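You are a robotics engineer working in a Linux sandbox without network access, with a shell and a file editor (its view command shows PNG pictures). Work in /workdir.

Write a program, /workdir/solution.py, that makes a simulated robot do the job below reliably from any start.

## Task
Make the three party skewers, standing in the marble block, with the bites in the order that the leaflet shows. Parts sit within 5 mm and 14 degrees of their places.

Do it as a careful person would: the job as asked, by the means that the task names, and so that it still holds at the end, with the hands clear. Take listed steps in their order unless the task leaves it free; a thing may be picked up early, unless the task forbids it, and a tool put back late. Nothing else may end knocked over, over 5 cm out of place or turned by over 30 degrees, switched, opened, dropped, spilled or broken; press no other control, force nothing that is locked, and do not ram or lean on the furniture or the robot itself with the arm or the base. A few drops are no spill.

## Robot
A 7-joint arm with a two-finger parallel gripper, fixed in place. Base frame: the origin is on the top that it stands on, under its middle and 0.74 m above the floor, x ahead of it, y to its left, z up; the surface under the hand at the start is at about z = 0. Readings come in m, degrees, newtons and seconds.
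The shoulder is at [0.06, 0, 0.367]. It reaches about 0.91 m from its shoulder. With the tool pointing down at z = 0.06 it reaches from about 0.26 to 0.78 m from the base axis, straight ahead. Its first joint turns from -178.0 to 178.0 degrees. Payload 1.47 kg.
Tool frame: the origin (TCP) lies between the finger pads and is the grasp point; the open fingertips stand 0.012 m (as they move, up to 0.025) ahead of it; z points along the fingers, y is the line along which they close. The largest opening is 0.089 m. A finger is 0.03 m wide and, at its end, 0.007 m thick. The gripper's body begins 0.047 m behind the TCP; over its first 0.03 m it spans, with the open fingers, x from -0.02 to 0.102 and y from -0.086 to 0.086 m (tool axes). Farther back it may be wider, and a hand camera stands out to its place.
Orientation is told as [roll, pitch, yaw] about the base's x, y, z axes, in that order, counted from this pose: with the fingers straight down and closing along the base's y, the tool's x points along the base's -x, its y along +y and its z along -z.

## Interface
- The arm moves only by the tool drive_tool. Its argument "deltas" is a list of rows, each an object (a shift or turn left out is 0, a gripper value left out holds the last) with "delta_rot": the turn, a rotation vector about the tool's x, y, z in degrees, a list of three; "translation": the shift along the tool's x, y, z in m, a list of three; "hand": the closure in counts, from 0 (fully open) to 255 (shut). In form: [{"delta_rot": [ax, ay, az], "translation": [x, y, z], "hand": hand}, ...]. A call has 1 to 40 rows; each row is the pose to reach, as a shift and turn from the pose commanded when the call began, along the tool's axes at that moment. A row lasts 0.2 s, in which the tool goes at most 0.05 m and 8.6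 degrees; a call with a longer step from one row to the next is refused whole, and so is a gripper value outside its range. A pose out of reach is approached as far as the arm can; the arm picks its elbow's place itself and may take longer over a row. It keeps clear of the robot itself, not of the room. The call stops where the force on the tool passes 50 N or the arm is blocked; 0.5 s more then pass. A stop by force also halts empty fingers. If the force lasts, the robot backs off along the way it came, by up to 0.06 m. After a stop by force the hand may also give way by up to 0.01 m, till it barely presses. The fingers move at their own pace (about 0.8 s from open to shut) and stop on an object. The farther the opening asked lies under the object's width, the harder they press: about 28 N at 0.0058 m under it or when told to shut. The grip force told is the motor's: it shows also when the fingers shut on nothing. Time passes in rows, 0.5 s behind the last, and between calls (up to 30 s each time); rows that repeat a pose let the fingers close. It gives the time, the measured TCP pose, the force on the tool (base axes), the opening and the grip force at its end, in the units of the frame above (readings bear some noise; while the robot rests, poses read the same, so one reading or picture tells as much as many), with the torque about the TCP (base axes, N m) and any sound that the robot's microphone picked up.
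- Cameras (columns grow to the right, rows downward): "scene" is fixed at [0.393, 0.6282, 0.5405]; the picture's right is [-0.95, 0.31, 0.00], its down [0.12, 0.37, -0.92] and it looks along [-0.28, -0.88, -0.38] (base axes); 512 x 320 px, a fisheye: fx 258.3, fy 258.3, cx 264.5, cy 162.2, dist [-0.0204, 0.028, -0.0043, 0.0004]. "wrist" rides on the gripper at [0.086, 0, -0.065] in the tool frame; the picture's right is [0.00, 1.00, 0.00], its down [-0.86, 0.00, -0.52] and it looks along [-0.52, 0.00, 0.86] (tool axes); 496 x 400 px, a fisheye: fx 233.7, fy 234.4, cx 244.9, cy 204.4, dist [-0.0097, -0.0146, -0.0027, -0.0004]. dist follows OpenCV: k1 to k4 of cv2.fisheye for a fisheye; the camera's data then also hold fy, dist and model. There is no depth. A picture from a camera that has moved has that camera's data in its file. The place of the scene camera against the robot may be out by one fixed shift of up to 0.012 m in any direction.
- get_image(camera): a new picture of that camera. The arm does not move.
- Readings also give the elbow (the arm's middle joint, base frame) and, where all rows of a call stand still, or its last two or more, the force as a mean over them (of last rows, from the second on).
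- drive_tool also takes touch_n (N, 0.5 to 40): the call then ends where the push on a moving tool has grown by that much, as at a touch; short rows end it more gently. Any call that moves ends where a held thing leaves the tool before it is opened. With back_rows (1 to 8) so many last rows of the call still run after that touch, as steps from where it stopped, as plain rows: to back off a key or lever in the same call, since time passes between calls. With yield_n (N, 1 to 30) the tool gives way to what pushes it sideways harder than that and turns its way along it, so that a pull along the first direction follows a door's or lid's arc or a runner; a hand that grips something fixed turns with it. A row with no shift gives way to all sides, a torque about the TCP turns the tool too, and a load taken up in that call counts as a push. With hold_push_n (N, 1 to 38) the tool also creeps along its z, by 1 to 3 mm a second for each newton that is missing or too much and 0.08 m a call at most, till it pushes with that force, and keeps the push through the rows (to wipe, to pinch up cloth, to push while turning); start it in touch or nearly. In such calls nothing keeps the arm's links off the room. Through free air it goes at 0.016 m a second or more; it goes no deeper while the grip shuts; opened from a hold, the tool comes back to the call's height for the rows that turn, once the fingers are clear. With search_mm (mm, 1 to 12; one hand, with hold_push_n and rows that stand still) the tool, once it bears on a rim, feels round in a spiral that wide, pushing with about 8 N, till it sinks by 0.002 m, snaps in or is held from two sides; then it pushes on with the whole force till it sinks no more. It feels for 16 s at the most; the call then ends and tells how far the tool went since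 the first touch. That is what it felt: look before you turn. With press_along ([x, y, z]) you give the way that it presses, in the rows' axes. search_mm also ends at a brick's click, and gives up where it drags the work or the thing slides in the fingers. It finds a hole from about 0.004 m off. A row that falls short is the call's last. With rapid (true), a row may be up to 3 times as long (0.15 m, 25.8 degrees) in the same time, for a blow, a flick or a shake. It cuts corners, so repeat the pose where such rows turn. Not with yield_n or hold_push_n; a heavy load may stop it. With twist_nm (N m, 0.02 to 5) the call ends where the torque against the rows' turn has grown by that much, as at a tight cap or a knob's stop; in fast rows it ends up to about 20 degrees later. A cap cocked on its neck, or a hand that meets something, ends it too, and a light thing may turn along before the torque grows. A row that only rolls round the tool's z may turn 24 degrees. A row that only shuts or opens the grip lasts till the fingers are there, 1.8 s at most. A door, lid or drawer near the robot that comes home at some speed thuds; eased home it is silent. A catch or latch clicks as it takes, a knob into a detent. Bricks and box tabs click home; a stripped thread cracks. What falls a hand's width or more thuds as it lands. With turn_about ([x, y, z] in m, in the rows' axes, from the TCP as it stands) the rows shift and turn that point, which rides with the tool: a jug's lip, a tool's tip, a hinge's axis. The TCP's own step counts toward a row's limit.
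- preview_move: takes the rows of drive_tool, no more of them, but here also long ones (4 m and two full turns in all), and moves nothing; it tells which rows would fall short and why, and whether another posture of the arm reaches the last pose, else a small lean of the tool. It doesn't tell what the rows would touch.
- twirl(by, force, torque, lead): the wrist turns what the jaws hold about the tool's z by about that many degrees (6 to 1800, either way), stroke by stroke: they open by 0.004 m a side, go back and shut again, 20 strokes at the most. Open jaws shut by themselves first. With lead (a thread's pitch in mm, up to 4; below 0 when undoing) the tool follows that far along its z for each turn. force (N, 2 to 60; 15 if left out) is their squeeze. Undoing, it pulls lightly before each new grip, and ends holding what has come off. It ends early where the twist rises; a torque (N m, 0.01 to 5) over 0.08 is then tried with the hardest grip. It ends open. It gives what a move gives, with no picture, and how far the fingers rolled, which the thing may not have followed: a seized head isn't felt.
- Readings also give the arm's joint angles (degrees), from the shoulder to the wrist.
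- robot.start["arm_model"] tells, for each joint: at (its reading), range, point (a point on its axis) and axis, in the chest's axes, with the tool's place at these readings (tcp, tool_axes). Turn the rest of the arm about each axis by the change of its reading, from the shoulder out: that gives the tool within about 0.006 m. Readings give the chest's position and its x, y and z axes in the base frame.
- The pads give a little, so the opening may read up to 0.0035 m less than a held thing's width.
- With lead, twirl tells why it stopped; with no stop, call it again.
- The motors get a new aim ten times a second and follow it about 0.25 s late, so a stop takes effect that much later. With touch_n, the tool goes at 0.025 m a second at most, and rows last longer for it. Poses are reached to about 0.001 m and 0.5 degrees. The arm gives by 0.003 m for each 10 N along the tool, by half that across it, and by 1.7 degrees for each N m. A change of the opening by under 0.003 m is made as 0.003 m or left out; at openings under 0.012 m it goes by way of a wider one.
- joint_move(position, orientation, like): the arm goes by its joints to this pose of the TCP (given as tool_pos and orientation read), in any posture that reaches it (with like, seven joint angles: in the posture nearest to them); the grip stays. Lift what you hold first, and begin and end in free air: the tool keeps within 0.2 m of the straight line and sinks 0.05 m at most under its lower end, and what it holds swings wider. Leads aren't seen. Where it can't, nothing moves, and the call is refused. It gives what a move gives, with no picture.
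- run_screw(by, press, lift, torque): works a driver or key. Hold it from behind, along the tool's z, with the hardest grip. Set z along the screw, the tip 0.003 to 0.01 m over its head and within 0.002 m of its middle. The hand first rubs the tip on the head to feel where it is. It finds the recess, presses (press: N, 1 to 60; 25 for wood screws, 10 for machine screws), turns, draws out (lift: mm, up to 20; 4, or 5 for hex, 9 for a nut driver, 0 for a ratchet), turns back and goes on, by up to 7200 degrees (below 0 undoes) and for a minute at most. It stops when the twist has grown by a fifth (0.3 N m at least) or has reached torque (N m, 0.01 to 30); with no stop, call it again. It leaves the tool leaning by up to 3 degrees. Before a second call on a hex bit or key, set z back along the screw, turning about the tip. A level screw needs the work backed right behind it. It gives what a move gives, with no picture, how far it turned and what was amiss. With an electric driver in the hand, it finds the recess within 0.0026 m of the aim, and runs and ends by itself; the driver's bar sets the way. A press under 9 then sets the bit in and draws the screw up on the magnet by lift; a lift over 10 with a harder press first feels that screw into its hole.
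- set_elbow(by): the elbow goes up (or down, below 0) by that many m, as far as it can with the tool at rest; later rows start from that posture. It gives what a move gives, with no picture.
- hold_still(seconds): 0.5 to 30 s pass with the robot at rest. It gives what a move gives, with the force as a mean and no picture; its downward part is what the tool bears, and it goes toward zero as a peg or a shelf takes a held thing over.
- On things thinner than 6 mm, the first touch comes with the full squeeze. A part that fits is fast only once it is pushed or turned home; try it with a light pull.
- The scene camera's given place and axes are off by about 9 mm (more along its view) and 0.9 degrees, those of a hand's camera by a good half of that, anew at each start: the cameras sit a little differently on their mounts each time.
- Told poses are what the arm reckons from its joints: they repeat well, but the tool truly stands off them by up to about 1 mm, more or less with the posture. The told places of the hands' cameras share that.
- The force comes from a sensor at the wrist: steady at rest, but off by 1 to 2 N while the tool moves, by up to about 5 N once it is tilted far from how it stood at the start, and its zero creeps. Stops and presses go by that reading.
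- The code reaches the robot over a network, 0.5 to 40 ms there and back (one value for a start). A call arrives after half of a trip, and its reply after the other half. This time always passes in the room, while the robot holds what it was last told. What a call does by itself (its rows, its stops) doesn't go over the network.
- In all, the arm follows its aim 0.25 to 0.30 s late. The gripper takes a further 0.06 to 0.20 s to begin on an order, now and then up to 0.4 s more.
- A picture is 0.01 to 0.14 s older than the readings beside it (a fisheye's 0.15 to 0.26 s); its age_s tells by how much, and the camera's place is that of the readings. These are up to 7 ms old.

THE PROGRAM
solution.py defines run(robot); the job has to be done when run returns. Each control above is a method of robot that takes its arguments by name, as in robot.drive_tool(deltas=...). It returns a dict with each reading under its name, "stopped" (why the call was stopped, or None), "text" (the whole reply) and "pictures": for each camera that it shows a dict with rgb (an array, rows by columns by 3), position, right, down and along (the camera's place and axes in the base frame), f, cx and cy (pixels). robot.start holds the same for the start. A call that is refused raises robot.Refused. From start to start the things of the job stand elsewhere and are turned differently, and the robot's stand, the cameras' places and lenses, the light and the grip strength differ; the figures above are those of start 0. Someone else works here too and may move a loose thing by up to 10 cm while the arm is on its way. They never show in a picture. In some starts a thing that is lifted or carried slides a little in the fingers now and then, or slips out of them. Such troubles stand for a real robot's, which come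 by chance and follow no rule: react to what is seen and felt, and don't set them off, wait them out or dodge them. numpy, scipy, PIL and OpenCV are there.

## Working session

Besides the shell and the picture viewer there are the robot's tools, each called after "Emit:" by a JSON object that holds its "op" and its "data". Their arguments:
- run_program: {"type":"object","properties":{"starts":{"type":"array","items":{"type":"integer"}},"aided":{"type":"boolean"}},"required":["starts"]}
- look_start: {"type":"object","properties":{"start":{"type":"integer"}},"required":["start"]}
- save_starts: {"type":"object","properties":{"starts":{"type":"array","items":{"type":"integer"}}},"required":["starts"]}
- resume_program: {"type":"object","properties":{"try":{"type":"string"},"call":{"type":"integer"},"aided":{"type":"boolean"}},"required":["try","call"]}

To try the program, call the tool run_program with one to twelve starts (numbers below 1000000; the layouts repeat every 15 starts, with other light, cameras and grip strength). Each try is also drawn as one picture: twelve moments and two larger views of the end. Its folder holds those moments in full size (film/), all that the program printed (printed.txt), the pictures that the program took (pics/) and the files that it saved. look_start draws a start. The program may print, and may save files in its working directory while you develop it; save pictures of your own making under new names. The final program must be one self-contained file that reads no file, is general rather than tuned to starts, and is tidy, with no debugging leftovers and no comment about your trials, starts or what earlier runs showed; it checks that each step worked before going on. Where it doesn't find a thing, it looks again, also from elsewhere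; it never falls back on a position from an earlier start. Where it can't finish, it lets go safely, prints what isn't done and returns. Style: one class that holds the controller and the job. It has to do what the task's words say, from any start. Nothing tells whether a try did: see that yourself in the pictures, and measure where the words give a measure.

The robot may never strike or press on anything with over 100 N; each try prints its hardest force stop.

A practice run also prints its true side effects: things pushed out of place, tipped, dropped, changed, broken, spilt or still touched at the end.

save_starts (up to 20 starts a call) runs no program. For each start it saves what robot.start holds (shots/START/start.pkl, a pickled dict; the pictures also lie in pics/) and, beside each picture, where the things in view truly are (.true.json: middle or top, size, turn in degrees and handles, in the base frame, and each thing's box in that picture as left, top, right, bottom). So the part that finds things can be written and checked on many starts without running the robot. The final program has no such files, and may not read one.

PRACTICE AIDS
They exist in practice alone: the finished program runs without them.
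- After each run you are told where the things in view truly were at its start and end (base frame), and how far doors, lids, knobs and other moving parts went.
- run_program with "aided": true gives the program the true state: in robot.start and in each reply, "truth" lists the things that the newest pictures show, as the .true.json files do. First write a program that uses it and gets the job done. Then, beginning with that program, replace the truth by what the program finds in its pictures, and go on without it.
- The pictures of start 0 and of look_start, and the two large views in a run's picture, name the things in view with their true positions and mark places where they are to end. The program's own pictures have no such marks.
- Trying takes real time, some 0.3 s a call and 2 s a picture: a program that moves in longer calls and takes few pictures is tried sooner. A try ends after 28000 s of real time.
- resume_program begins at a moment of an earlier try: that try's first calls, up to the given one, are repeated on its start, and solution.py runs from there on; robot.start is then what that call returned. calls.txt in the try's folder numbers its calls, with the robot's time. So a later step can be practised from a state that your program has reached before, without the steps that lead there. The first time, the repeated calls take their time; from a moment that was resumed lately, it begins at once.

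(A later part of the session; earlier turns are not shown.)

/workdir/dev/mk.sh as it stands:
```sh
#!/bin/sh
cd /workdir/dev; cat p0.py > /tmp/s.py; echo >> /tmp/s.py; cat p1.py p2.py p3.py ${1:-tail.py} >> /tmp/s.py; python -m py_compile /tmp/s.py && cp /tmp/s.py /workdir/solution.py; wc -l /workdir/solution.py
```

```bash
cd /workdir/dev && cat p3.py; cat lg.py rep.py ed.py vv.py
```

```text
    # Looking

    def view_of(self, picture):
        spheres = hand_spheres(self.opening)
        spheres = spheres[spheres[:, 0] < 0.04]
        return make_view(picture, self.mount, np.c_[self.tcp + spheres[:, :3] @ self.axes.T, spheres[:, 3]])

    def look(self):
        self.read(self.robot.hold_still(seconds=0.5))
        self.feel_grip()
        return self.view_of(self.robot.get_image(camera="wrist")["pictures"]["wrist"])

    def look_at(self, point, distance, headings, tilts, lowest=0.0):
        """A picture of a point from the handiest of the given sides, or None if the arm reaches none."""
        axes = np.concatenate([attitude(np.array(headings, float), tilt) for tilt in tilts])
        tcp = point - axes @ (CAMERA_IN_TOOL + distance * CAMERA_SIGHT)
        tcp[:, 2] = np.maximum(tcp[:, 2], lowest)
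        cost, joints = self.rate(tcp, axes, np.zeros(3), self.load_spheres())
        screens = [screen for screen in self.fixtures() + self.floors() + self.skewer_boxes() if distance_from([screen], point) > 0.005]
        hidden = distance_from(screens, np.linspace(point, tcp + axes @ CAMERA_IN_TOOL, 50)[2:]).min(0) < 0.005
        cost += np.abs(joints - self.joints).max(1) / 100 + np.repeat(np.arange(len(tilts)), len(headings)) + 6 * hidden
        for best in cost.argsort()[:4]:
            if np.isfinite(cost[best]) and self.route(joints[best]):
                self.travel(joints[best])
                return self.look()
        return None

    def look_round(self, point, distance, sides, tilts, lowest=0.0):
        """Pictures of a point from those of the sides that the arm reaches."""
        views = [self.look_at(point, distance, side + np.array([0, -15, 15, -30, 30]), tilts, lowest) for side in sides]
        return [view for view in views if view]

    def block_heading(self):
        return heading_of(self.block.frame[:, 0])

    def set_block(self, block):
        """Note the block's place, its first hole on the left as the leaflet shows it."""
        about_face = self.leaflet and block.frame[:, 0] @ self.leaflet.frame[:, 0] < 0
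        self.block = Record(kind="block", centre=block.centre * FLAT, frame=block.frame @ turn(UP, 180 if about_face else 0))

    def find_kit(self):
        """Find the block and both trays, turning round on the spot if need be; the leaflet stands behind them."""
        view, spot, trays = self.look(), self.aim * FLAT + UP * SURVEY_HEIGHT, []
        self.drive(spot)
        for swing in (0, 120, 240, 60, 180, 300):
            if swing:
                view = self.look_at(spot * FLAT, 0.4, heading_of(-self.axes[:, 1]) + swing + np.array([0, -20, 20]), (10,), SURVEY_HEIGHT) or view
            block = find_block(view, view.eye + 0.3 * view.axes[:, 2], 0.4)
            if block.support < 0.3:
                continue
            self.set_block(block)
            sides = self.block_heading() + swing + np.array([90, -90, 75, -75, 105, -105])
            view = self.look_at(self.block.centre, 0.4, sides, (20, 10), SURVEY_HEIGHT - 0.01) or view
            block = find_block(view, block.centre, 0.3)
            if block.support < 0.45:
                continue
            for tray in find_trays(view, block):
                trays = [tray] + [other for other in trays if length(other.centre - tray.centre) > 0.25][:1]
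            if len(trays) == 2:
                middle, row = (trays[0].centre + trays[1].centre) / 2, trays[1].centre - trays[0].centre
                frame = turn(UP, heading_of(row * np.sign(np.cross(row, middle)[2])))
                self.leaflet = Record(kind="leaflet", centre=middle + frame @ [0, 0.175, 0.003], frame=frame)
                self.trays, self.white = trays, np.mean([tray.colour for tray in trays], 0)
                self.keep_out = [box(tray.centre, TRAY_HALF + UP * PICK_TIP, tray.frame) for tray in trays]
                self.set_block(block)
                return view
        raise Setback("the block and the trays are not in sight")

    def calibrate(self, overview):
        """Learn how the camera sits on the hand by viewing the block from several sides."""
        views, sightings = [], []
        for side, tilt, distance in ((None, 0, 0), (270, 0, 0.2), (270, 35, 0.17), (180, 15, 0.2), (90, 0, 0.2), (90, -25, 0.2), (0, 15, 0.2)):
            view = overview if side is None else self.look_at(
                self.block.centre + UP * BLOCK_TOP, distance, self.block_heading() + side + np.array([0, -20, 20, -35, 35]), (tilt, tilt + 12))
            block = view and find_block(view, self.block.centre, 0.12)
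            if block and block.support > 0.45:
                self.set_block(block)
                views.append(view)
                sightings.append(Record(kind="block", centre=block.centre, frame=self.block.frame))
        if len(views) < 4:
            raise Setback("the block is not seen from enough sides")
        rough, _, _ = solve_mount(views, sightings)
        views = [mounted(view, rough) for view in views]
        sightings = [fit([view], fit([view], Record(kind="block", centre=block.centre * FLAT, frame=block.frame), on_table(0.015, 2)),
                         on_table(0.002, 1, 0.003)) for view, block in zip(views, sightings)]
        fine, block, misses = solve_mount(views, sightings)
        if np.sum(misses < 0.8) < max(4, len(views) - 1):
            raise Setback("the views of the block disagree")
        self.mount = self.mount + rough + fine
        self.set_block(block)
        return mounted(overview, rough + fine)

    def read_leaflet(self, overview):
        views, costs = [overview], 0
        for side, distance in ((-90, 0.22), (-70, 0.19), (-110, 0.19), (-90, 0.28)):
            panel = self.leaflet.centre + self.leaflet.frame @ turn(AHEAD, LEAFLET_SLOPE) @ [0.05, 0.075, 0]
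            view = self.look_at(panel, distance, heading_of(self.leaflet.frame[:, 0]) + side + np.array([0, -15, 15, -30, 30]), (-20, -10))
            if view is None:
                continue
            views.append(view)
            leaflet = max((fit(views, altered(self.leaflet, centre=self.leaflet.centre + self.leaflet.frame[:, 0] * shift),
                               on_table(0.03, 7)) for shift in (-0.03, 0, 0.03)), key=lambda sheet: sheet.support)
            leaflet = fit(views, leaflet, on_table(0.01, 2, 0.004))
            seen = read_recipe(view, leaflet) if leaflet.support > 0.55 else None
            if seen is not None:
                self.leaflet, costs = leaflet, costs + seen
                recipe, lead = best_recipe(costs)
                if recipe and lead > 0.025:
                    return recipe
        raise Setback("the leaflet cannot be read")

    def resting(self, view, spot, kind, frame):
        """A bite where the line of sight through a spot first meets something to rest on."""
        height = SIZES[kind][1 if frame[2, 2] > 0.5 else 0] / 2
        for floor in self.floors() + [box([0, 0, 0], [9, 9, 0])]:
            top = floor[1][2]
            centre = view.eye + (spot - view.eye) * (top + height - view.eye[2]) / (spot - view.eye)[2]
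            if distance_from([floor], centre * FLAT) <= 0:
                return Record(kind=kind, centre=centre, frame=frame, floor=top)

    def identify(self, view, spot):
        """The bite, upright or else lying, that fits a spot in a picture best, or None."""
        misfits, guesses = colour_misfit(view, spot, self.white), []
        kinds = [kind for kind in misfits if misfits[kind] < min(5, min(misfits.values()) + 2.5)]
        solids = [floor for floor in self.floors() if floor[1][2] > TRAY_FLOOR]
        for lean, kind in product((0, 90), kinds):
            if lean and any(bite.likeness > 0.6 for bite in guesses):
                break
            yaws = (0, 45, 90, 135) if lean else (0, 30, 60) if kind == "cheddar" else (0,)
            for yaw in yaws:
                bite = self.resting(view, spot, kind, turn(UP, yaw) @ turn(LEFT, lean))
                bite = fit([view], bite, on_table(0.008, 25 if len(yaws) > 1 else 0))
                bite.likeness = bite.support - 0.05 * colour_misfit(view, bite.centre + UP * 0.005, self.white)[kind] - lean / 1500
                if distance_from(solids, bite.centre) > 0.005:
                    guesses.append(bite)
        return max(guesses, key=lambda bite: bite.likeness, default=None)

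    def note_bites(self, view, reach=0.25):
        """Note the loose bites that a picture shows clearly, and return those that it shows doubtfully, the best first."""
        screens = self.fixtures() + self.skewer_boxes() + [bounds(thing) for thing in self.loose if thing.kind == "pick"]
        doubtful = []
        for spot in find_spots(view, reach):
            bite = self.identify(view, spot) if distance_from(screens, np.linspace(spot, view.eye, 80)).min() > 0 else None
            if bite is None or any(length((bite.centre - place) * FLAT) < 0.015 for place in self.ruled_out):
                continue
            known = [thing for thing in self.loose if length((bite.centre - thing.centre) * FLAT) < 0.018]
            if known:
                if known[0].kind not in (bite.kind, "pick") and bite.likeness > known[0].likeness:
                    vars(known[0]).update(vars(bite))
            elif bite.likeness > 0.45 and upright(bite):
                self.loose.append(bite)
            elif bite.likeness > 0.2:
                doubtful.append(bite)
        return sorted(doubtful, key=lambda bite: -bite.likeness)

    def note_picks(self, view):
        for foot in self.sockets()[:3]:
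            pick = Record(kind="pick", centre=foot + UP * PICK_LENGTH / 2, frame=np.eye(3), floor=TRAY_FLOOR, likeness=1.0)
            pick = fit([view], pick, on_table(0.006))
            if pick.support > 0.31 and all(length(pick.centre - known.centre) > 0.018 for known in self.loose):
                self.loose.append(pick)

    def stray_pick(self, views, around, known):
        """The likeliest pick round a place, other than the known ones."""
        screens = self.fixtures() + self.rims() + self.skewer_boxes() + [bounds(thing) for thing in known]
        screens += [box(place, [0.004, 0.004, 0.004]) for place in self.ruled_out]
        return find_pick(views, around, self.white, self.floors(), self.sockets(), screens)

    def look_at_holder(self):
        across = heading_of(self.holder.frame[:, 1]) + np.array([0, 180, -25, 25, 155, 205])
        return self.look_at(self.holder.centre + UP * 0.04, 0.24, across, (5, -10, 15), PICK_TIP + 0.04)

    def take_stock(self):
        """Find the holder and all that lies on the trays."""
        views = [self.look_at(tray.centre, 0.32, ALL_SIDES, (20, 30, 10), PICK_TIP + 0.05) for tray in self.trays]
        if None in views:
            raise Setback("a tray cannot be viewed")
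        self.trays = [fit([view], fit([view], tray, on_table(0.03, 4)), on_table(0.005, 1)) for view, tray in zip(views, self.trays)]
        holder = find_holder(views, self.trays)
        if holder.support < 0.4:
            raise Setback("the picks' holder is not in sight")
        self.holder, self.loose, self.ruled_out = holder, [], []
        view = self.look_at_holder()
        if view:
            self.holder = fit(views + [view], holder, on_table(0.005, 2))
            self.note_picks(view)
        for view in views:
            self.note_bites(view)
        if self.lacking("pick") <= 0:
            self.keep_out = []
        for kind in ["pick", *COLOURS]:
            self.search(kind)

    def survey(self):
        overview = self.calibrate(self.find_kit())
        self.recipe = self.read_leaflet(overview)
        self.take_stock()

    def lacking(self, kind):
        """How many things of a kind are neither on a skewer nor known to lie somewhere."""
        known = sum(self.skewers, []) + [thing.kind for thing in self.loose]
        return (3 if kind == "pick" else 2) - known.count(kind)

    def sightings(self, kind, place):
        """Look at a place, note what is clear to see there, and return what might be a thing of a kind."""
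        if kind == "pick":
            views = self.look_round(place + UP * 0.03, 0.3, heading_of(self.shoulder - place) + np.array([-60, 60, 180]), (-5, 5), 0.225)
            pick = views and self.stray_pick(views, place, self.loose)
            return [pick] if pick and pick.likeness > 0.18 else []
        near = self.attempt % 2 == 0 and self.attempt > 1
        view = self.look_at(place, 0.24 if near else 0.32, ALL_SIDES, (20, 30, 10, 0, 45, -15), 0 if near else PICK_TIP + 0.05)
        return [bite for bite in self.note_bites(view) if bite.kind == kind][:2] if view else []

    def search(self, kind):
        """Look over the table for what is lacking of a kind, outward from where it was last."""
        if self.lacking(kind) <= 0:
            return
        self.set_opening(FULL_OPENING - 0.02)
        view = self.look_at_holder() if kind == "pick" else None
        if view:
            self.note_picks(view)
        for thing in sorted(self.loose, key=lambda thing: thing.likeness):
            if self.lacking(thing.kind) < 0:
                self.inspect(thing)
        last = self.block.centre if self.last_contact is None else self.last_contact * FLAT
        places = [self.leaflet.centre * FLAT + self.leaflet.frame @ [right, back, 0] + self.random.uniform(-0.05, 0.05, 3) * FLAT
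                  for right in (-0.52, -0.27, 0, 0.27, 0.5) for back in (-0.42, -0.25, -0.08, 0.1)]
        places = [place for place in places if distance_from(self.fixtures(), place + UP * 0.05) > 0.01]
        for place in [last] + sorted(places, key=lambda place: length(place - last)):
            if self.lacking(kind) <= 0:
                break
            for thing in self.sightings(kind, place):
                if self.lacking(kind) > 0:
                    self.loose.append(thing)
                    if self.inspect(thing) is None:
                        self.ruled_out.append(thing.centre)
        self.keep_out = []

    def inspect(self, thing):
        """Measure a thing from close by and return the pictures; forget it and return None if it is not there."""
        if thing.kind == "pick":
            views, found = self.inspect_pick(thing)
        else:
            views, found = self.inspect_bite(thing)
        if found is None or any(other is not thing and length(other.centre - found.centre) < 0.01 for other in self.loose):
            self.forget(thing)
            return None
        vars(thing).update(vars(found))
        return views

    def inspect_pick(self, pick):
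        if upright(pick) and length((pick.centre - self.sockets()[:3]) * FLAT).min() < 0.008:
            view = self.look_at_holder()
            found = fit([view], pick, on_table(0.006)) if view else pick
            return [view] if view else [], found if found.support > 0.27 else None
        sides = heading_of(pick.frame[:, 1]) + np.arange(0, 360, 90)
        views = self.look_round(pick.centre, 0.22, sides, (-10, 0, 10), 0.2 * upright(pick))
< truncated lines 259-278 >
... found.kind, turn(UP, heading_of(found.frame[:, 1]))), on_table(0.003, 30))
        found.floor = floor_height(self.floors(), found.centre)
        return views, found if found.support > 0.3 and bore_shade(views, found, found.frame[None, :, 2])[0] > 0.25 else None

    def find_block_again(self):
        """Find the block from above after it has been moved, and measure it from two sides."""
        self.keep_out = [box(self.block.centre, BLOCK_HALF + [0.1, 0.1, PICK_TIP], self.block.frame)]
        self.drive(self.aim * FLAT + UP * max(self.aim[2], 0.31 if self.held and self.held.kind == "pick" else 0.23))
        view = self.look_at(self.block.centre, 0.36, ALL_SIDES, (20, 10), self.aim[2])
        block = view and find_block(view, self.block.centre, 0.2)
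        if not block or block.support < 0.33:
            raise Setback("the block is not in sight")
        self.set_block(block)
        self.keep_out = []
        views = [self.look_at(self.block.centre + UP * BLOCK_TOP, 0.25, self.block_heading() + side + np.array([0, -20, 20]), (0, 10, 20))
                 for side in (90, -90)]
        self.set_block(fit([view] + [view for view in views if view], self.block, on_table(0.006, 2)))

    def block_stays(self, view):
        """Whether a picture shows the block where it is thought to be."""
        block = fit([view], self.block, on_table(0.008, 3), pull=0.06)
        return block.support > 0.28 and length(block.centre - self.block.centre) < 0.0045

    def sees_in_place(self, kind, slot):
        """Look at a skewer from the side, and tell whether the next thing for it is on its seat."""
        for sides in ([90, -90, 60, -60, 120, -120], [60, -60, 45, -45], [120, -120, 135, -135], ALL_SIDES):
            self.keep_out.append(box(self.hole(slot), [0.015, 0.015, PICK_TIP], self.block.frame))
            view = self.look_at(self.hole(slot) + UP * 0.07, 0.22, self.block_heading() + np.array(sides), (-15, -5, 5))
            self.keep_out.pop()
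            if view and not self.block_stays(view):
                self.find_block_again()
            elif view:
                thing = Record(kind=kind, centre=self.seat(kind, slot), frame=self.block.frame)
                thing = fit([view], thing, on_table(0.003, 20 if kind == "cheddar" else 0, 0.003))
                if thing.support > (0.31 if kind == "pick" else 0.42):
                    return True
        return False

    # Handling

    def forget(self, thing):
        self.loose = [other for other in self.loose if other is not thing]

    def confirm(self, thing, views, reach):
        """Measure a thing anew; if the newest picture does not show it, it has to be searched for."""
        found = fit(views, thing, leeway_of(thing, reach))
        if fit(views[-1:], found, on_table(0.0015)).support < (0.25 if thing.kind == "pick" else 0.31):
            self.forget(thing)
            self.last_contact = thing.centre
            raise Setback(f"the {thing.kind} is not where it was")
        thing.centre, thing.frame = found.centre, found.frame if upright(thing) else leaning(found.frame[:, 2])

    def take(self, kind, slot):
        self.search(kind)
        thing = min((thing for thing in self.loose if thing.kind == kind), default=None,
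                    key=lambda thing: length(thing.centre - self.block.centre) + 0.1 * max(self.attempt - 2, 0) * self.random.random())
        if thing is None:
            raise Setback(f"no {kind} is in sight")
        views = self.inspect(thing)
        if views is None or thing.kind != kind:
            self.last_contact = thing.centre
            raise Setback(f"the {kind} is not where it was")
        plan = self.plan_grasp(thing, slot)
        if plan is None:
            self.forget(thing)
            self.ruled_out.append(thing.centre)
            raise Setback(f"the {kind} cannot be reached")
        self.set_opening(plan.opening)
        self.travel(plan.joints)
        views.append(self.look())
        facing = heading_of(thing.frame[:, 1])
        self.confirm(thing, views, 0.004)
        axes = turn(UP, heading_of(thing.frame[:, 1]) - facing) @ plan.axes
        goal = thing.centre - axes @ plan.grip
        if not upright(thing):
            self.drive(goal + plan.rise, axes)
        if not self.drive(goal, axes, step=0.006, touch_n=4):
            if length(self.tcp - goal) > 0.003:
                self.drive(goal + plan.rise)
                raise Setback(f"the fingers touched something on the way to the {kind}")
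            self.drive(self.aim + UP * 0.001)
        try:
            self.confirm(thing, views + [self.look()], 0.002)
            self.set_opening(plan.squeeze)
            self.forget(thing)
            tilt = plan.tilt if plan.tilt is None or upright(thing) else seating(thing, axes)[0]
            self.held = altered(thing, grip=self.axes.T @ (thing.centre - self.tcp) * [1, 0, 1], squeeze=plan.squeeze, tilt=tilt,
                                in_hand=axes.T @ thing.frame if tilt is None else attitude(0, tilt).T, taken_with=axes)
            self.feel_grip()
        except Setback:
            self.set_opening(plan.opening)
            self.drive(goal + plan.rise)
            raise
        self.drive(self.aim + (UP * 0.04 if kind == "pick" and upright(thing) else plan.rise), step=0.012)

    def set_down(self):
        """Put the held thing down where it can be taken afresh, and let go."""
        held, plan = self.held, self.plan_set_down()
        if plan is None:
            raise Setback(f"there is no room to put the {held.kind} down")
        self.travel(plan.joints)
        self.drive(plan.centre - plan.axes @ held.grip - UP * 0.003 * (held.kind == "pick"), step=0.005, touch_n=2)
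        self.release()
        self.set_opening(self.opening + 0.014)
        self.drive(self.aim + UP * (0.1 if held.kind == "pick" else 0.06))
        if held.kind == "pick":
            self.keep_out = [box(plan.centre * FLAT, [0.01, 0.01, PICK_TIP])]

    def check_load(self, view):
        """Measure how far the held thing has slid up or down in the fingers."""
        held, sideways = self.held, np.r_[0.001 * self.axes[:, 1], 0, 0, 0]
        held.centre, held.frame = self.tcp + self.axes @ held.grip, self.axes @ held.in_hand
        for slide in (0.009, 0.025):
            found = fit([view], held, [np.r_[UP * slide, 0, 0, 0], sideways], pull=0.03)
            if found.support > (0.22 if held.kind == "pick" else 0.3):
                return found.centre[2] - held.centre[2]
        return 0.0

    def place(self, slot):
        """Stand the held pick in its hole or thread the held bite, feeling for the way in, and let go."""
        held, kind = self.held, self.held.kind
        for _ in range(3):
            plan = held.tilt is not None and self.plan_place(kind, slot, held.grip, held.tilt)
            if not plan or not np.isfinite(plan.cost):
                raise Setback(f"the {kind} has to be taken another way")
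            self.travel(plan.joints)
            view = self.look()
            if self.block_stays(view):
                break
            self.find_block_again()
        else:
            raise Setback("the block is not where it should be")
        held.grip = held.grip + plan.axes.T @ UP * self.check_load(view)
        entry = (BLOCK_TOP if kind == "pick" else PICK_TIP) + SIZES[kind][1] / 2
        over = self.hole(slot) - plan.axes @ held.grip
        ways = np.array([np.cross(plan.axes[:, 1], UP), plan.axes[:, 1]]) * (0.0014 if kind == "pick" else 0.0026)
        for probe in PROBES:
            spot = over + probe @ ways
            self.drive(spot + UP * (entry + 0.008))
            self.drive(spot + UP * (plan.low - (0.005 if kind == "pick" else 0)), step=0.005, touch_n=3)
            depth = entry - (self.tcp - over)[2]
            if depth > 0.013:
                break
            self.drive(spot + UP * (entry + 0.008))
        else:
            raise Setback(f"the {kind} does not go in")
        view = self.look()
        if not self.block_stays(view) or (kind != "pick" and self.check_load(view) > max(depth - 0.013, 0.008)):
            raise Setback(f"the {kind} is not seen to be in")
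        self.release()
        self.set_opening(0.024 if kind == "pick" else SIZES[kind][0] + 0.012)
        self.rise()

    def rise(self):
        """Go straight up till the fingers and their load are over the picks' tips, if they are near the block."""
        spheres = self.load_spheres()
        lack = PICK_TIP + 0.012 - (self.tcp[2] + spheres[:, :3] @ self.axes[2] - spheres[:, 3]).min()
        if self.held and self.held.kind == "pick":
            lack -= PICK_TIP - BLOCK_TOP - 0.012
        if lack > 0 and self.block and length((self.tcp - self.block.centre) * FLAT) < 0.13:
            self.drive(self.aim + UP * lack)

    # The job

    def tried(self, action, *arguments):
        """Whether an action went through without a setback."""
        try:
            action(*arguments)
        except (Setback, self.robot.Refused) as setback:
            print(f"Setback: {setback}")
            return False
        return True

    def advance(self, kind, slot):
        """Bring one thing to its place from whatever state the last attempt has left."""
        self.rise()
        if self.held:
            self.set_down()
        if self.let_go_at is None or length((self.let_go_at - self.hole(slot)) * FLAT) > 0.03:
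            if self.attempt % 4 == 3:
                self.find_block_again()
                self.take_stock()
            self.take(kind, slot)
            self.place(slot)
        seated = self.sees_in_place(kind, slot)
        self.let_go_at = None
        if not seated:
            raise Setback(f"the {kind} is not on its seat")
        self.skewers[slot].append(kind)
        self.last_contact, self.keep_out = None, []

    def empty_hand(self):
        """Be rid of a load that has no place to go; if it cannot be set down properly, lower it till it touches."""
        self.rise()
        if self.held and not self.tried(self.set_down) and self.held:
            self.drive(self.aim * FLAT + UP * FINGERTIP, step=0.005, touch_n=2)
            self.release()
            self.set_opening(self.opening + 0.014)
            self.drive(self.aim * FLAT + UP * 0.25)

    def persist(self, attempts, action, *arguments):
        for self.attempt in range(attempts):
            if self.tried(action, *arguments):
                return True
        return False

    def work(self):
        if not self.persist(4, self.survey):
            print("Not done: the things for the job were not found.")
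            return
        orders = [("pick", *order) for order in self.recipe]
        for layer, slot in product(range(5), range(3)):
            if len(self.skewers[slot]) == layer and not self.persist(ATTEMPTS, self.advance, orders[slot][layer], slot):
                self.persist(3, self.empty_hand)
        self.persist(3, self.look_at, self.block.centre, 0.4, ALL_SIDES, (20, 10), 0.3)
        for slot, order in enumerate(orders):
            missing = order[len(self.skewers[slot]):]
            print(f"Skewer {slot + 1}: " + (f"not done, it lacks {', '.join(missing)}" if missing else ", ".join(order[1:])))
from vv import *
import glob
def load(run):
    L=pickle.load(open(glob.glob('/workdir/runs/%s/log.pkl'%run)[0],'rb'))
    return L
def W(l,mount=None):
    p,R=pose(l); h=hand_spheres(l['last']['grip_width']); h=h[h[:,0]<0.04]; h[:,:3]=p+h[:,:3]@R.T
    pic=dict(l['pic']); pic['position']=np.array(pic['position']); pic['rgb']=cv2.imdecode(pic['rgb'],1)
    v=make_view(pic,l['mount'] if mount is None else mount,h); v.truth=l['truth']; return v
exec(open('/workdir/dev/p2.py').read()+open('/workdir/dev/p3.py').read())
_ST=pickle.load(open('/workdir/shots/0/start.pkl','rb'))
def maker(l):
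    m=SkewerMaker(Record(start=_ST))
    for k in('mount','white','block','leaflet','holder','trays','skewers'): setattr(m,k,l[k])
    m.loose=list(l['loose']); m.read(l['last']); return m
import sys,glob,re
for d in sorted(glob.glob('/workdir/runs/%s*'%sys.argv[1])):
    try: T=open(d+'/out.txt').read().split('\n')
    except FileNotFoundError: continue
    print('==',d.split('/')[-1],T[-2][:60]); step=''
    for l in T:
        if l.startswith('STEP'): step=l
        if l.startswith('>> Setback') or l.startswith('>> Not') or 'not done' in l or 'REFUSED' in l or 'left the' in l or 'thud' in l or 'Error' in l or ('!!' in l and 'changed by as' not in l) or l.startswith('DROP'):
            print('  ',step,'|',l.strip()[:210])
class F:
    def __init__(s,n): s.n=n; s.t=open(n).read()
    def __enter__(s): return s
    def __exit__(s,e,*a):
        if e is None: open(s.n,'w').write(s.t)
    def sub(s,a,b,new):
        assert s.t.count(a)==1,(a,s.t.count(a)); i=s.t.index(a); j=s.t.index(b,i) if b else len(s.t); s.t=s.t[:i]+new+s.t[j:]
    def rep(s,a,b):
        assert s.t.count(a)==1,(a,s.t.count(a)); s.t=s.t.replace(a,b)
import sys; sys.path.insert(0,'/workdir/dev')
exec(open('/workdir/dev/p0.py').read()+open('/workdir/dev/p1.py').read())
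from ds import *
from mont import mont
import time
np.set_printoptions(precision=2,suppress=True,linewidth=200)
def pose(l):
    r=l['last']; return np.array(r['tool_pos']),Rotation.from_euler('xyz',r['orientation'],degrees=True).as_matrix()@TOOL_DOWN
def V(l,mount=np.zeros(6)):
    p,R=pose(l); h=hand_spheres(l['last']['grip_width']); h=h[h[:,0]<0.04]; h[:,:3]=p+h[:,:3]@R.T
    pic=dict(l['pic']); pic['position']=np.array(pic['position']); return make_view(pic,mount,h)
def draw(v,things,scale=1.0,crop=None,mask=False):
    im=np.uint8(v.rgb[:,:,::-1]).copy()
    if mask: im[v.free<.5]=im[v.free<.5]//2+np.uint8([100,0,100])
    o=np.zeros(2)
    if crop is not None:
        o=np.clip(np.int32(project(v,things[0].centre))-crop//2,0,[496-crop,400-crop]); im=im[o[1]:o[1]+crop,o[0]:o[0]+crop]
    im=cv2.resize(im,None,fx=scale,fy=scale,interpolation=cv2.INTER_CUBIC)
    for t,c in zip(things,[(0,255,0)]+[(255,0,255)]*30):
        for p in outline(v,t)[1]: cv2.circle(im,np.int32((p-o+.5)*scale).tolist(),1 if scale>2 else 0,c,-1)
    return im
def label(im,s): cv2.putText(im,s,(2,12),0,0.42,(0,255,255),1); return im
def show(ims,cols): cv2.imwrite('/workdir/v/m.png',mont(ims,cols))
import os
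MOUNTS=pickle.load(open('/workdir/data/mounts.p','rb')) if os.path.exists('/workdir/data/mounts.p') else {}
RUNS=[r for r in RUNS if not r.startswith('013')]
def thing_of(t):
    k=NAMES.get(t['name'],'block'); c=np.array(t['centre'],float)
    if k=='block': c=c*FLAT
    elif c[2]<0.02: c[2]=0.004+SIZES[k][1]/2
    return Record(kind=k,centre=c,frame=turn(UP,t['yaw']))
def nearest(l,kind,p):
    c=[t for t in l['truth'] if NAMES.get(t['name'])==kind]
    return min(c,key=lambda t:length(np.array(t['centre'])-p),default=None)
def pmap(f,items):
    import multiprocessing as mp
    cv2.setNumThreads(1)
    with mp.Pool(2) as p: return p.map(f,items,1)
SEEN=None
```

```bash
cd /workdir/dev && sed -n 250,285p p3.py; ./mk.sh tail_dev.py
```

```text
        return views

    def inspect_pick(self, pick):
        if upright(pick) and length((pick.centre - self.sockets()[:3]) * FLAT).min() < 0.008:
            view = self.look_at_holder()
            found = fit([view], pick, on_table(0.006)) if view else pick
            return [view] if view else [], found if found.support > 0.27 else None
        sides = heading_of(pick.frame[:, 1]) + np.arange(0, 360, 90)
        views = self.look_round(pick.centre, 0.22, sides, (-10, 0, 10), 0.2 * upright(pick))
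        found = self.stray_pick(views, pick.centre, [thing for thing in self.loose if thing is not pick]) if views else pick
        found = fit(views, found, leeway_of(found, 0.002))
        return views, found if found.likeness > 0.3 and found.support > 0.27 else None

    def inspect_bite(self, bite):
        """A bite that does not show its bore from above is viewed from all round."""
        view = self.look_at(bite.centre, 0.2, ALL_SIDES, (25, 15, 35, 0, 50, -15))
        if view is None:
            return [], bite if bite.likeness > 0.45 else None
        self.note_bites(view, 0.12)
        found = self.identify(view, bite.centre)
        if found is None or found.likeness < 0.2:
            return [view], None
        if upright(found) and found.likeness > 0.4 and bore_shade([view], found, UP[None])[0] > 0.3:
            return [view], found
        self.set_opening(FULL_OPENING - 0.02)
        views = [view] + self.look_round(found.centre, 0.18, heading_of(found.frame[:, 0]) + np.arange(0, 360, 90), (-15, -5, 5))
        found = find_attitude(views, found)
        if abs(found.frame[2, 2]) > 0.96:
            found = fit(views, self.resting(view, found.centre, found.kind, turn(UP, heading_of(found.frame[:, 1]))), on_table(0.003, 30))
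        found.floor = floor_height(self.floors(), found.centre)
        return views, found if found.support > 0.3 and bore_shade(views, found, found.frame[None, :, 2])[0] > 0.25 else None

    def find_block_again(self):
        """Find the block from above after it has been moved, and measure it from two sides."""
        self.keep_out = [box(self.block.centre, BLOCK_HALF + [0.1, 0.1, PICK_TIP], self.block.frame)]
        self.drive(self.aim * FLAT + UP * max(self.aim[2], 0.31 if self.held and self.held.kind == "pick" else 0.23))
1497 /workdir/solution.py
```

Emit:
{"op": "run_program", "data": {"starts": [202,208,211], "aided": true}}

```text
start 202: the program ran to its end; ended at 624 s after 456 calls; force stops 0; side effects: none; picture: runs/023_start202/film.png
truly, at the start (base frame, m): marble block middle [0.422, -0.053, 0.016], turned -43.0 degrees; party pick middle [0.295, 0.265, 0.074], turned -43.0 degrees; cucumber chunk middle [0.222, 0.1, 0.012], turned -43.0 degrees; mozzarella pearl middle [0.609, -0.247, 0.015], turned -45.0 degrees; pierced tomato middle [0.655, -0.293, 0.016], turned -45.0 degrees; queen olive middle [0.562, -0.2, 0.015], turned -45.0 degrees; party pick middle [0.338, 0.224, 0.074], turned -43.0 degrees; salami chunk middle [0.27, 0.055, 0.012], turned -43.0 degrees; cheddar cube middle [0.174, 0.146, 0.014], turned -43.0 degrees; cucumber chunk middle [0.328, 0.117, 0.012], turned -43.0 degrees; pierced tomato middle [0.626, -0.136, 0.016], turned -45.0 degrees; party pick middle [0.382, 0.183, 0.074], turned -43.0 degrees; cheddar cube middle [0.28, 0.162, 0.014], turned -43.0 degrees; salami chunk middle [0.232, 0.207, 0.012], turned -43.0 degrees; mozzarella pearl middle [0.719, -0.23, 0.015], turned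 -45.0 degrees; queen olive middle [0.672, -0.183, 0.015], turned -45.0 degrees
truly, at the end (base frame, m): marble block middle [0.422, -0.053, 0.016], turned -43.0 degrees; party pick middle [0.472, -0.101, 0.078], turned -168.0 degrees; cucumber chunk middle [0.422, -0.053, 0.092], turned -26.0 degrees; mozzarella pearl middle [0.37, -0.005, 0.075], turned -137.0 degrees; pierced tomato middle [0.421, -0.054, 0.112], turned -134.0 degrees; queen olive middle [0.37, -0.006, 0.12], turned -144.0 degrees; salami chunk middle [0.421, -0.053, 0.056], turned 3.0 degrees; cheddar cube middle [0.422, -0.053, 0.074], turned -44.0 degrees; cucumber chunk middle [0.371, -0.005, 0.056], turned 47.0 degrees; pierced tomato middle [0.371, -0.005, 0.098], turned -100.0 degrees; cheddar cube middle [0.473, -0.101, 0.058], turned -44.0 degrees; salami chunk middle [0.472, -0.101, 0.076], turned -130.0 degrees; mozzarella pearl middle [0.472, -0.102, 0.095], turned -134.0 degrees; queen olive middle [0.472, -0.102, 0.117], turned -72.0 degrees; party skewers leaflet middle [0.636, 0.139, 0.133], turned -44.0 degrees; pick tray middle [0.27, 0.151, 0.009], turned -43.0 degrees
Skewer 1: cucumber, mozzarella, tomato, olive
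Skewer 2: salami, cheddar, cucumber, tomato
Skewer 3: cheddar, salami, mozzarella, olive

start 208: the program crashed; ended at 88 s after 53 calls; force stops 0; side effects: none; picture: runs/023_start208/film.png
truly, at the start (base frame, m): marble block middle [0.251, 0.359, 0.016], turned -87.0 degrees; party pick middle [0.374, 0.683, 0.074], turned -88.0 degrees; cucumber chunk middle [0.207, 0.617, 0.012], turned -88.0 degrees; mozzarella pearl middle [0.241, 0.082, 0.015], turned -81.0 degrees; pierced tomato middle [0.251, 0.017, 0.016], turned -81.0 degrees; queen olive middle [0.23, 0.147, 0.015], turned -81.0 degrees; party pick middle [0.377, 0.623, 0.074], turned -88.0 degrees; salami chunk middle [0.21, 0.551, 0.012], turned -88.0 degrees; cheddar cube middle [0.204, 0.683, 0.014], turned -88.0 degrees; cucumber chunk middle [0.295, 0.554, 0.012], turned -88.0 degrees; pierced tomato middle [0.319, 0.162, 0.016], turned -81.0 degrees; party pick middle [0.379, 0.564, 0.074], turned -88.0 degrees; cheddar cube middle [0.292, 0.62, 0.014], turned -88.0 degrees; salami chunk middle [0.289, 0.686, 0.012], turned -88.0 degrees; mozzarella pearl middle [0.34, 0.031, 0.015], turned -81.0 degrees; queen olive middle [0.329, 0.096, 0.015], turned -81.0 degrees
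truly, at the end (base frame, m): marble block middle [0.251, 0.359, 0.016], turned -87.0 degrees; party pick middle [0.374, 0.683, 0.074], turned -88.0 degrees; cucumber chunk middle [0.207, 0.617, 0.012], turned -88.0 degrees; mozzarella pearl middle [0.241, 0.082, 0.015], turned -81.0 degrees; pierced tomato middle [0.251, 0.017, 0.016], turned -81.0 degrees; queen olive middle [0.23, 0.147, 0.015], turned -81.0 degrees; party pick middle [0.377, 0.623, 0.074], turned -88.0 degrees; salami chunk middle [0.21, 0.551, 0.012], turned -88.0 degrees; cheddar cube middle [0.204, 0.683, 0.014], turned -88.0 degrees; cucumber chunk middle [0.295, 0.554, 0.012], turned -88.0 degrees; pierced tomato middle [0.319, 0.162, 0.016], turned -81.0 degrees; party pick middle [0.379, 0.564, 0.074], turned -88.0 degrees; cheddar cube middle [0.292, 0.62, 0.014], turned -88.0 degrees; salami chunk middle [0.289, 0.686, 0.012], turned -88.0 degrees; mozzarella pearl middle [0.34, 0.031, 0.015], turned -81.0 degrees; queen olive middle [0.329, 0.096, 0.015], turned -81.0 degrees
Traceback (most recent call last):
  File "solution.py", line 1495, in run
    try: m.work()
         ~~~~~~^^
  File "solution.py", line 1415, in work
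    if not self.persist(4, self.survey):
           ~~~~~~~~~~~~^^^^^^^^^^^^^^^^
  File "solution.py", line 1410, in persist
    if self.tried(action, *arguments):
       ~~~~~~~~~~^^^^^^^^^^^^^^^^^^^^
  File "solution.py", line 1375, in tried
    action(*arguments)
    ~~~~~~^^^^^^^^^^^^
  File "solution.py", line 1128, in survey
    self.take_stock()
    ~~~~~~~~~~~~~~~^^
  File "solution.py", line 1123, in take_stock
    self.search(kind)
    ~~~~~~~~~~~^^^^^^
  File "solution.py", line 1166, in search
    if self.inspect(thing) is None:
       ~~~~~~~~~~~~^^^^^^^
  File "solution.py", line 1485, in inspect
    v=SkewerMaker.inspect(self, thing); note('   inspected',v and len(v),*self.err(thing,self.robot.truth),*(['shade %.2f'%bore_shade(v,thing,thing.frame[None,:,2])[0]] if v and thing.kind!='pick' else [])); return v
  File "solution.py", line 1173, in inspect
    views, found = self.inspect_pick(thing)
                   ~~~~~~~~~~~~~~~~~^^^^^^^
  File "solution.py", line 1190, in inspect_pick
    found = fit(views, found, leeway_of(found, 0.002))
  File "solution.py", line 1439, in fit
    T=[t for t in getattr(views[-1],'truth',None) or [] if NAMES.get(t['name'])==thing.kind]
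                          ~~~~~^^^^
IndexError: list index out of range

start 211: the program ran to its end; ended at 711 s after 474 calls; force stops 0; side effects: none; picture: runs/023_start211/film.png
truly, at the start (base frame, m): marble block middle [0.276, -0.136, 0.016], turned -106.0 degrees; party pick middle [0.369, 0.192, 0.074], turned -85.0 degrees; cucumber chunk middle [0.204, 0.119, 0.012], turned -85.0 degrees; mozzarella pearl middle [0.237, -0.424, 0.015], turned -93.0 degrees; pierced tomato middle [0.234, -0.49, 0.016], turned -93.0 degrees; queen olive middle [0.241, -0.358, 0.015], turned -93.0 degrees; party pick middle [0.374, 0.132, 0.074], turned -85.0 degrees; salami chunk middle [0.21, 0.053, 0.012], turned -85.0 degrees; cheddar cube middle [0.199, 0.184, 0.014], turned -85.0 degrees; cucumber chunk middle [0.294, 0.06, 0.012], turned -85.0 degrees; pierced tomato middle [0.331, -0.363, 0.016], turned -93.0 degrees; party pick middle [0.378, 0.072, 0.074], turned -85.0 degrees; cheddar cube middle [0.289, 0.125, 0.014], turned -85.0 degrees; salami chunk middle [0.284, 0.191, 0.012], turned -85.0 degrees; mozzarella pearl middle [0.323, -0.495, 0.015], turned -93.0 degrees; queen olive middle [0.327, -0.429, 0.015], turned -93.0 degrees
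truly, at the end (base frame, m): marble block middle [0.276, -0.136, 0.016], turned -106.0 degrees; cucumber chunk middle [0.276, -0.136, 0.092], turned -128.0 degrees; mozzarella pearl middle [0.295, -0.069, 0.075], turned -68.0 degrees; pierced tomato middle [0.277, -0.136, 0.112], turned -20.0 degrees; queen olive middle [0.296, -0.068, 0.12], turned -168.0 degrees; salami chunk middle [0.275, -0.135, 0.056], turned -174.0 degrees; cheddar cube middle [0.276, -0.136, 0.074], turned -106.0 degrees; cucumber chunk middle [0.296, -0.068, 0.056], turned -175.0 degrees; pierced tomato middle [0.295, -0.069, 0.098], turned -123.0 degrees; cheddar cube middle [0.256, -0.203, 0.058], turned -106.0 degrees; salami chunk middle [0.258, -0.204, 0.076], turned 155.0 degrees; mozzarella pearl middle [0.258, -0.203, 0.095], turned -137.0 degrees; queen olive middle [0.257, -0.203, 0.117], turned -94.0 degrees; party skewers leaflet middle [0.57, -0.147, 0.133], turned -92.0 degrees; bite tray middle [0.282, -0.427, 0.006], turned -93.0 degrees; pick tray middle [0.274, 0.124, 0.009], turned -85.0 degrees
Setback: the salami is not where it was
Setback: the cucumber is not in the fingers
Skewer 1: cucumber, mozzarella, tomato, olive
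Skewer 2: salami, cheddar, cucumber, tomato
Skewer 3: cheddar, salami, mozzarella, olive
```

```bash
cd /workdir/runs; cat 023_start208/out.txt | head -70; echo; grep -n -B3 -A25 'Setback' 023_start211/out.txt | cut -c1-220 | head -130
```

```text
  look 0 find_kit call 2 t 1.0 J [ 91.  -7.   6. 137.   1.  50. -84.]
  look 1 find_kit call 6 t 6.8 J [  53.   -7.    1.  126.   19.   71. -122.]
  look 2 calibrate call 9 t 11.4 J [ 57.   8.   7. 143.  -2.  28. -83.]
  look 3 calibrate call 12 t 15.2 J [  38.   28.    5.  124.   35.   53. -148.]
  look 4 calibrate call 15 t 18.7 J [  54.    7.    4.  147.   33.   26. -101.]
  look 5 calibrate call 18 t 23.7 J [ 63.  11.  -2. 140.   1.  30.  23.]
  look 6 calibrate call 21 t 26.7 J [ 47.  27.   2. 118.  20.  55.  31.]
  look 7 calibrate call 24 t 31.3 J [ 71.  14.  -2. 133. -18.  42. 136.]
  mount [ 4.8  3.  -5.8] [ 0.4   0.34 -0.27] [0.19 0.18 0.33 0.22 0.15 0.49 0.53]
  mount [-0.1  0.2  0.1] [ 0.08 -0.02 -0.01] [0.09 0.45 0.43 0.21 0.15 0.73 0.4 ]
  look 8 read_leaflet call 27 t 38.4 J [ 46.  17.   1. 125. -33.  38. -78.]
  look 9 take_stock call 31 t 44.1 J [ 68.  29.   1. 102.  13.  31. -31.]
  look 10 take_stock call 34 t 48.4 J [  10.  -25.   -1.  158.   14.   63. -149.]
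    fit take_stock tray 1 sup 0.77 shift [ 0.3 11.   0. ]
    fit take_stock tray 1 sup 0.77 shift [0. 0. 0.]
    fit take_stock tray 1 sup 0.75 shift [-3.2 11.3  0. ]
    fit take_stock tray 1 sup 0.75 shift [0.1 0.1 0. ]
    new salami [0.2111 0.5515 0.012 ] like 0.74 sup 0.77 lean 0 err [1.1 0.5 0. ] 0
    new cucumber [0.295  0.5551 0.012 ] like 0.72 sup 0.74 lean 0 err [0.  1.1 0. ] 0
    new cucumber [0.2075 0.6175 0.012 ] like 0.71 sup 0.73 lean 0 err [0.5 0.5 0. ] 0
    new cheddar [0.2923 0.6208 0.014 ] like 0.72 sup 0.74 lean 0 err [0.3 0.8 0. ] 0
    new cheddar [0.2043 0.6829 0.014 ] like 0.72 sup 0.74 lean 0 err [ 0.3 -0.1  0. ] 0
    new salami [0.2894 0.687  0.012 ] like 0.57 sup 0.65 lean 0 err [0.4 1.  0. ] 0
    doubt cheddar [0.1297 0.4711 0.0115] like 0.46 sup 0.73 lean 90 err [-162.3 -148.9   -2.5] 0
    doubt salami [0.417  0.4404 0.015 ] like 0.35 sup 0.64 lean 90 err [ 207.  -110.6    3. ] 0
    doubt cheddar [0.112  0.4321 0.0115] like 0.34 sup 0.61 lean 90 err [-180.  -187.9   -2.5] 0
    new tomato [0.2517 0.0173 0.0155] like 0.81 sup 0.83 lean 0 err [ 0.7  0.3 -0.5] 0
    new mozzarella [0.3408 0.0325 0.015 ] like 0.58 sup 0.61 lean 0 err [0.8 1.5 0. ] 0
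    new mozzarella [0.2408 0.0828 0.015 ] like 0.61 sup 0.67 lean 0 err [-0.2  0.8  0. ] 0
    new olive [0.3293 0.0974 0.0145] like 0.76 sup 0.80 lean 0 err [ 0.3  1.4 -0.5] 0
    new olive [0.2297 0.1475 0.0145] like 0.79 sup 0.80 lean 0 err [-0.3  0.5 -0.5] 0
    new tomato [0.3183 0.1624 0.0155] like 0.77 sup 0.83 lean 0 err [-0.7  0.4 -0.5] 0
    doubt mozzarella [ 0.3317 -0.1124  0.014 ] like 0.43 sup 0.63 lean 90 err [  -8.3 -143.4   -1. ] 0
    doubt salami [0.5059 0.1137 0.015 ] like 0.40 sup 0.65 lean 90 err [ 295.9 -437.3    3. ] 0
    doubt cheddar [0.1344 0.0923 0.0155] like 0.20 sup 0.39 lean 90 err [-157.6 -527.7    1.5] 0
  look 11 sightings call 38 t 63.3 J [  70.  -20.    0.  156.   -5.   40. -138.]
  look 12 sightings call 41 t 69.5 J [ 45.  -1.   3. 136.   7.  46.  71.]
  look 13 sightings call 44 t 72.5 J [ 53.  13.   4. 118.   2.  54.  23.]
    stray 3 pick [0.3771 0.6248 0.074 ] like 0.40 sup 0.47 lean 0 err [0.1 1.8 0. ] 0
   inspected [] pick [0.3771 0.6248 0.074 ] like 0.40 sup 0.47 lean 0 err [0.1 1.8 0. ] 0
  look 14 sightings call 47 t 80.4 J [ 68.  -4.  14. 139.  -6.  46. -72.]
  look 15 sightings call 50 t 85.2 J [ 47.  -3.   7. 139.   7.  46.  70.]
  look 16 sightings call 53 t 88.2 J [ 58.  10.   4. 121.   2.  53.  23.]
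    stray 3 pick [0.3801 0.6567 0.0191] like 0.48 sup 0.34 lean 92 err [  6.1 -26.3 -54.9] 0
Traceback (most recent call last):
  File "solution.py", line 1495, in run
    try: m.work()
         ~~~~~~^^
  File "solution.py", line 1415, in work
    if not self.persist(4, self.survey):
           ~~~~~~~~~~~~^^^^^^^^^^^^^^^^
  File "solution.py", line 1410, in persist
    if self.tried(action, *arguments):
       ~~~~~~~~~~^^^^^^^^^^^^^^^^^^^^
  File "solution.py", line 1375, in tried
    action(*arguments)
    ~~~~~~^^^^^^^^^^^^
  File "solution.py", line 1128, in survey
    self.take_stock()
    ~~~~~~~~~~~~~~~^^
  File "solution.py", line 1123, in take_stock
    self.search(kind)
    ~~~~~~~~~~~^^^^^^
  File "solution.py", line 1166, in search
    if self.inspect(thing) is None:
       ~~~~~~~~~~~~^^^^^^^
  File "solution.py", line 1485, in inspect
    v=SkewerMaker.inspect(self, thing); note('   inspected',v and len(v),*self.err(thing,self.robot.truth),*(['shade %.2f'%bore_shade(v,thing,thing.frame[None,:,2])[0]] if v and thing.kind!='pick' else [])); return v
  File "solution.py", line 1173, in inspect
    views, found = self.inspect_pick(thing)

130-  look 36 take call 152 t 228.2 J [ 42.   3.   0. 164. -25.  41. -10.]
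131-    fit confirm salami 2 sup 0.44 shift [-0.2  0.3  0. ] err [-82.  -18.8   0. ] 0
132-    fit confirm salami 1 sup 0.12 shift [-0.5  0.3  0. ] err [-82.5 -18.5   0. ] 0
133:>> Setback: the salami is not where it was
134-STEP salami 1 1
135-  look 37 sightings call 157 t 235.6 J [ 50. -32.   3. 165. -17.  73. 151.]
136-    new salami [0.2923 0.0723 0.012 ] like 0.72 sup 0.78 lean 0 err [0.3 0.3 0. ] 0
137-    doubt cheddar [0.3696 0.0568 0.0295] like 0.31 sup 0.46 lean 90 err [ 80.6 -68.2  15.5] 0
138-    doubt cheddar [0.3629 0.1347 0.0295] like 0.28 sup 0.43 lean 90 err [73.9  9.7 15.5] 0
139-    doubt cheddar [0.1338 0.0667 0.0155] like 0.27 sup 0.46 lean 90 err [ -65.2 -117.3    1.5] 0
140-  look 38 inspect_bite call 160 t 241.8 J [ 39.  -0.  -3. 160. -32.  41. 154.]
141-    doubt cheddar [0.3737 0.0594 0.0295] like 0.27 sup 0.43 lean 90 err [ 84.7 -65.6  15.5] 0
142-    doubt salami [0.366  0.0614 0.033 ] like 0.21 sup 0.42 lean 90 err [ 74.  -10.6  21. ] 0
143-   inspected 1 salami [0.2922 0.072  0.012 ] like 0.66 sup 0.75 lean 0 err [0.2 0.  0. ] 0 shade 0.99
144-  plan salami [0.2922 0.072  0.012 ] (-30, 'lean -30', array([ 7. ,  0. , 22.5]), 6.5)
145-  look 39 take call 164 t 251.5 J [ 33.  13.   2. 150. -28.  45. -16.]
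146-    fit confirm salami 2 sup 0.71 shift [0.1 0.3 0. ] err [0.3 0.3 0. ] 0
147-    fit confirm salami 1 sup 0.68 shift [0.2 0.5 0. ] err [0.6 0.8 0. ] 0
148-  look 40 take call 167 t 255.9 J [ 35.  22.  -5. 152. -36.  34. -10.]
149-    fit confirm salami 3 sup 0.65 shift [-0.  -0.1  0. ] err [0.3 0.3 0. ] 0
150-    fit confirm salami 1 sup 0.57 shift [-0.1 -0.5  0. ] err [ 0.2 -0.2  0. ] 0
151-   !! 168 257.4 stopped in row 1: the held thing left the tool; the commande [] [0.2941, 0.0769, 0.0352] [0.4, 0.2, 0.2] 0.0275 5.0
152-   grip 0.0267 0.0275 5.0
153-  look 41 place call 173 t 264.1 J [-26.  -4.  -1. 143.  -6.  70.  -8.]
154-    fit block_stays block 1 sup 0.52 shift [-0.1 -0.7  0. ] err [ 0.9 -0.2  0. ] 0
155-    fit check_load salami 1 sup 0.60 shift [-0.  -0.1  0.2] err [ 1.8 -0.3  0.1] 0
156-  look 42 place call 177 t 272.3 J [-26.  17.  -2. 145.  -7.  48.  -6.]
157-    fit block_stays block 1 sup 0.49 shift [-0.  -0.8  0. ] err [ 0.9 -0.3  0. ] 0
158-    fit check_load salami 1 sup 0.48 shift [-0.1 -0.3  0.2] err [ 1.6 -0.7  0.2] 0
--
279-    fit confirm cucumber 1 sup 0.72 shift [-0.5 -0.5  0. ] err [ 0.6 -1.3  0. ] 0
280-   grip 0.0292 0.0292 16.8
281-   !! 332 509.5 stopped in row 3: the held thing left the tool; the commande [] [0.2207, 0.1271, 0.057] [0.9, 0.2, 0.2] 0.0292 0.0
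282:>> Setback: the cucumber is not in the fingers
283-STEP cucumber 1 1
284-  look 77 sightings call 337 t 517.4 J [  30.  -33.   -1.  163.   10.   68. -156.]
285-    new cucumber [0.205  0.1181 0.012 ] like 0.60 sup 0.64 lean 0 err [0.  0.1 0. ] 0
286-    doubt cheddar [0.3544 0.1984 0.0295] like 0.33 sup 0.46 lean 90 err [ 78.4 334.4 -44.5] 0
287-    doubt cheddar [0.367  0.0653 0.028 ] like 0.32 sup 0.40 lean 0 err [ 91.  201.3 -46. ] 0
288-    doubt cheddar [0.3658 0.063  0.0295] like 0.28 sup 0.41 lean 90 err [ 89.8 199.  -44.5] 0
289-  look 78 inspect_bite call 340 t 522.2 J [  16.   -8.    0.  168.   28.   41. -158.]
290-   inspected 1 cucumber [0.2054 0.1183 0.012 ] like 0.64 sup 0.66 lean 0 err [0.4 0.3 0. ] 0 shade 0.96
291-  plan cucumber [0.2054 0.1183 0.012 ] (-30, 'lean -30', array([ 7. ,  0. , 22.5]), 6.0)
292-  look 79 take call 344 t 530.2 J [ 35.  11.   1. 152.   4.  46.   2.]
293-    fit confirm cucumber 2 sup 0.69 shift [-0.1 -0.1  0. ] err [0.3 0.2 0. ] 0
294-    fit confirm cucumber 1 sup 0.72 shift [-0.2 -0.2  0. ] err [0.1 0.1 0. ] 0
295-  look 80 take call 347 t 534.6 J [ 35.  20.   2. 156.   5.  34.   2.]
296-    fit confirm cucumber 3 sup 0.70 shift [-0.1 -0.3  0. ] err [ 0.3 -0.1  0. ] 0
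297-    fit confirm cucumber 1 sup 0.74 shift [-0.3 -0.2  0. ] err [-0.  -0.3  0. ] 0
298-   grip 0.0292 0.0301 2.5
299-  look 81 place call 353 t 542.4 J [-24.  -4.  -3. 143.  -6.  71.  -7.]
300-    fit block_stays block 1 sup 0.46 shift [ 0.  -0.8  0. ] err [ 1.  -0.3  0. ] 0
301-    fit check_load cucumber 1 sup 0.68 shift [-0.  -0.2  0.2] err [ 0.5  0.  -0.2] 0
302-  look 82 place call 357 t 549.2 J [-24.  10.  -3. 146.  -6.  54.  -6.]
303-    fit block_stays block 1 sup 0.47 shift [ 0.1 -0.6  0. ] err [ 1.1 -0.   0. ] 0
304-    fit check_load cucumber 1 sup 0.72 shift [0.1 0.3 0.2] err [1.1 0.6 0.1] 0
305-  look 83 sees_in_place call 363 t 555.4 J [-28.  -4.  -8. 146.   3.  53.   8.]
306-    fit block_stays block 1 sup 0.48 shift [ 0.4 -0.3  0. ] err [1.4 0.3 0. ] 0
307-    fit sees_in_place cucumber 1 sup 0.64 shift [-1.2  0.2 -0.8] err [-0.2  0.8 -0.8] 0
```

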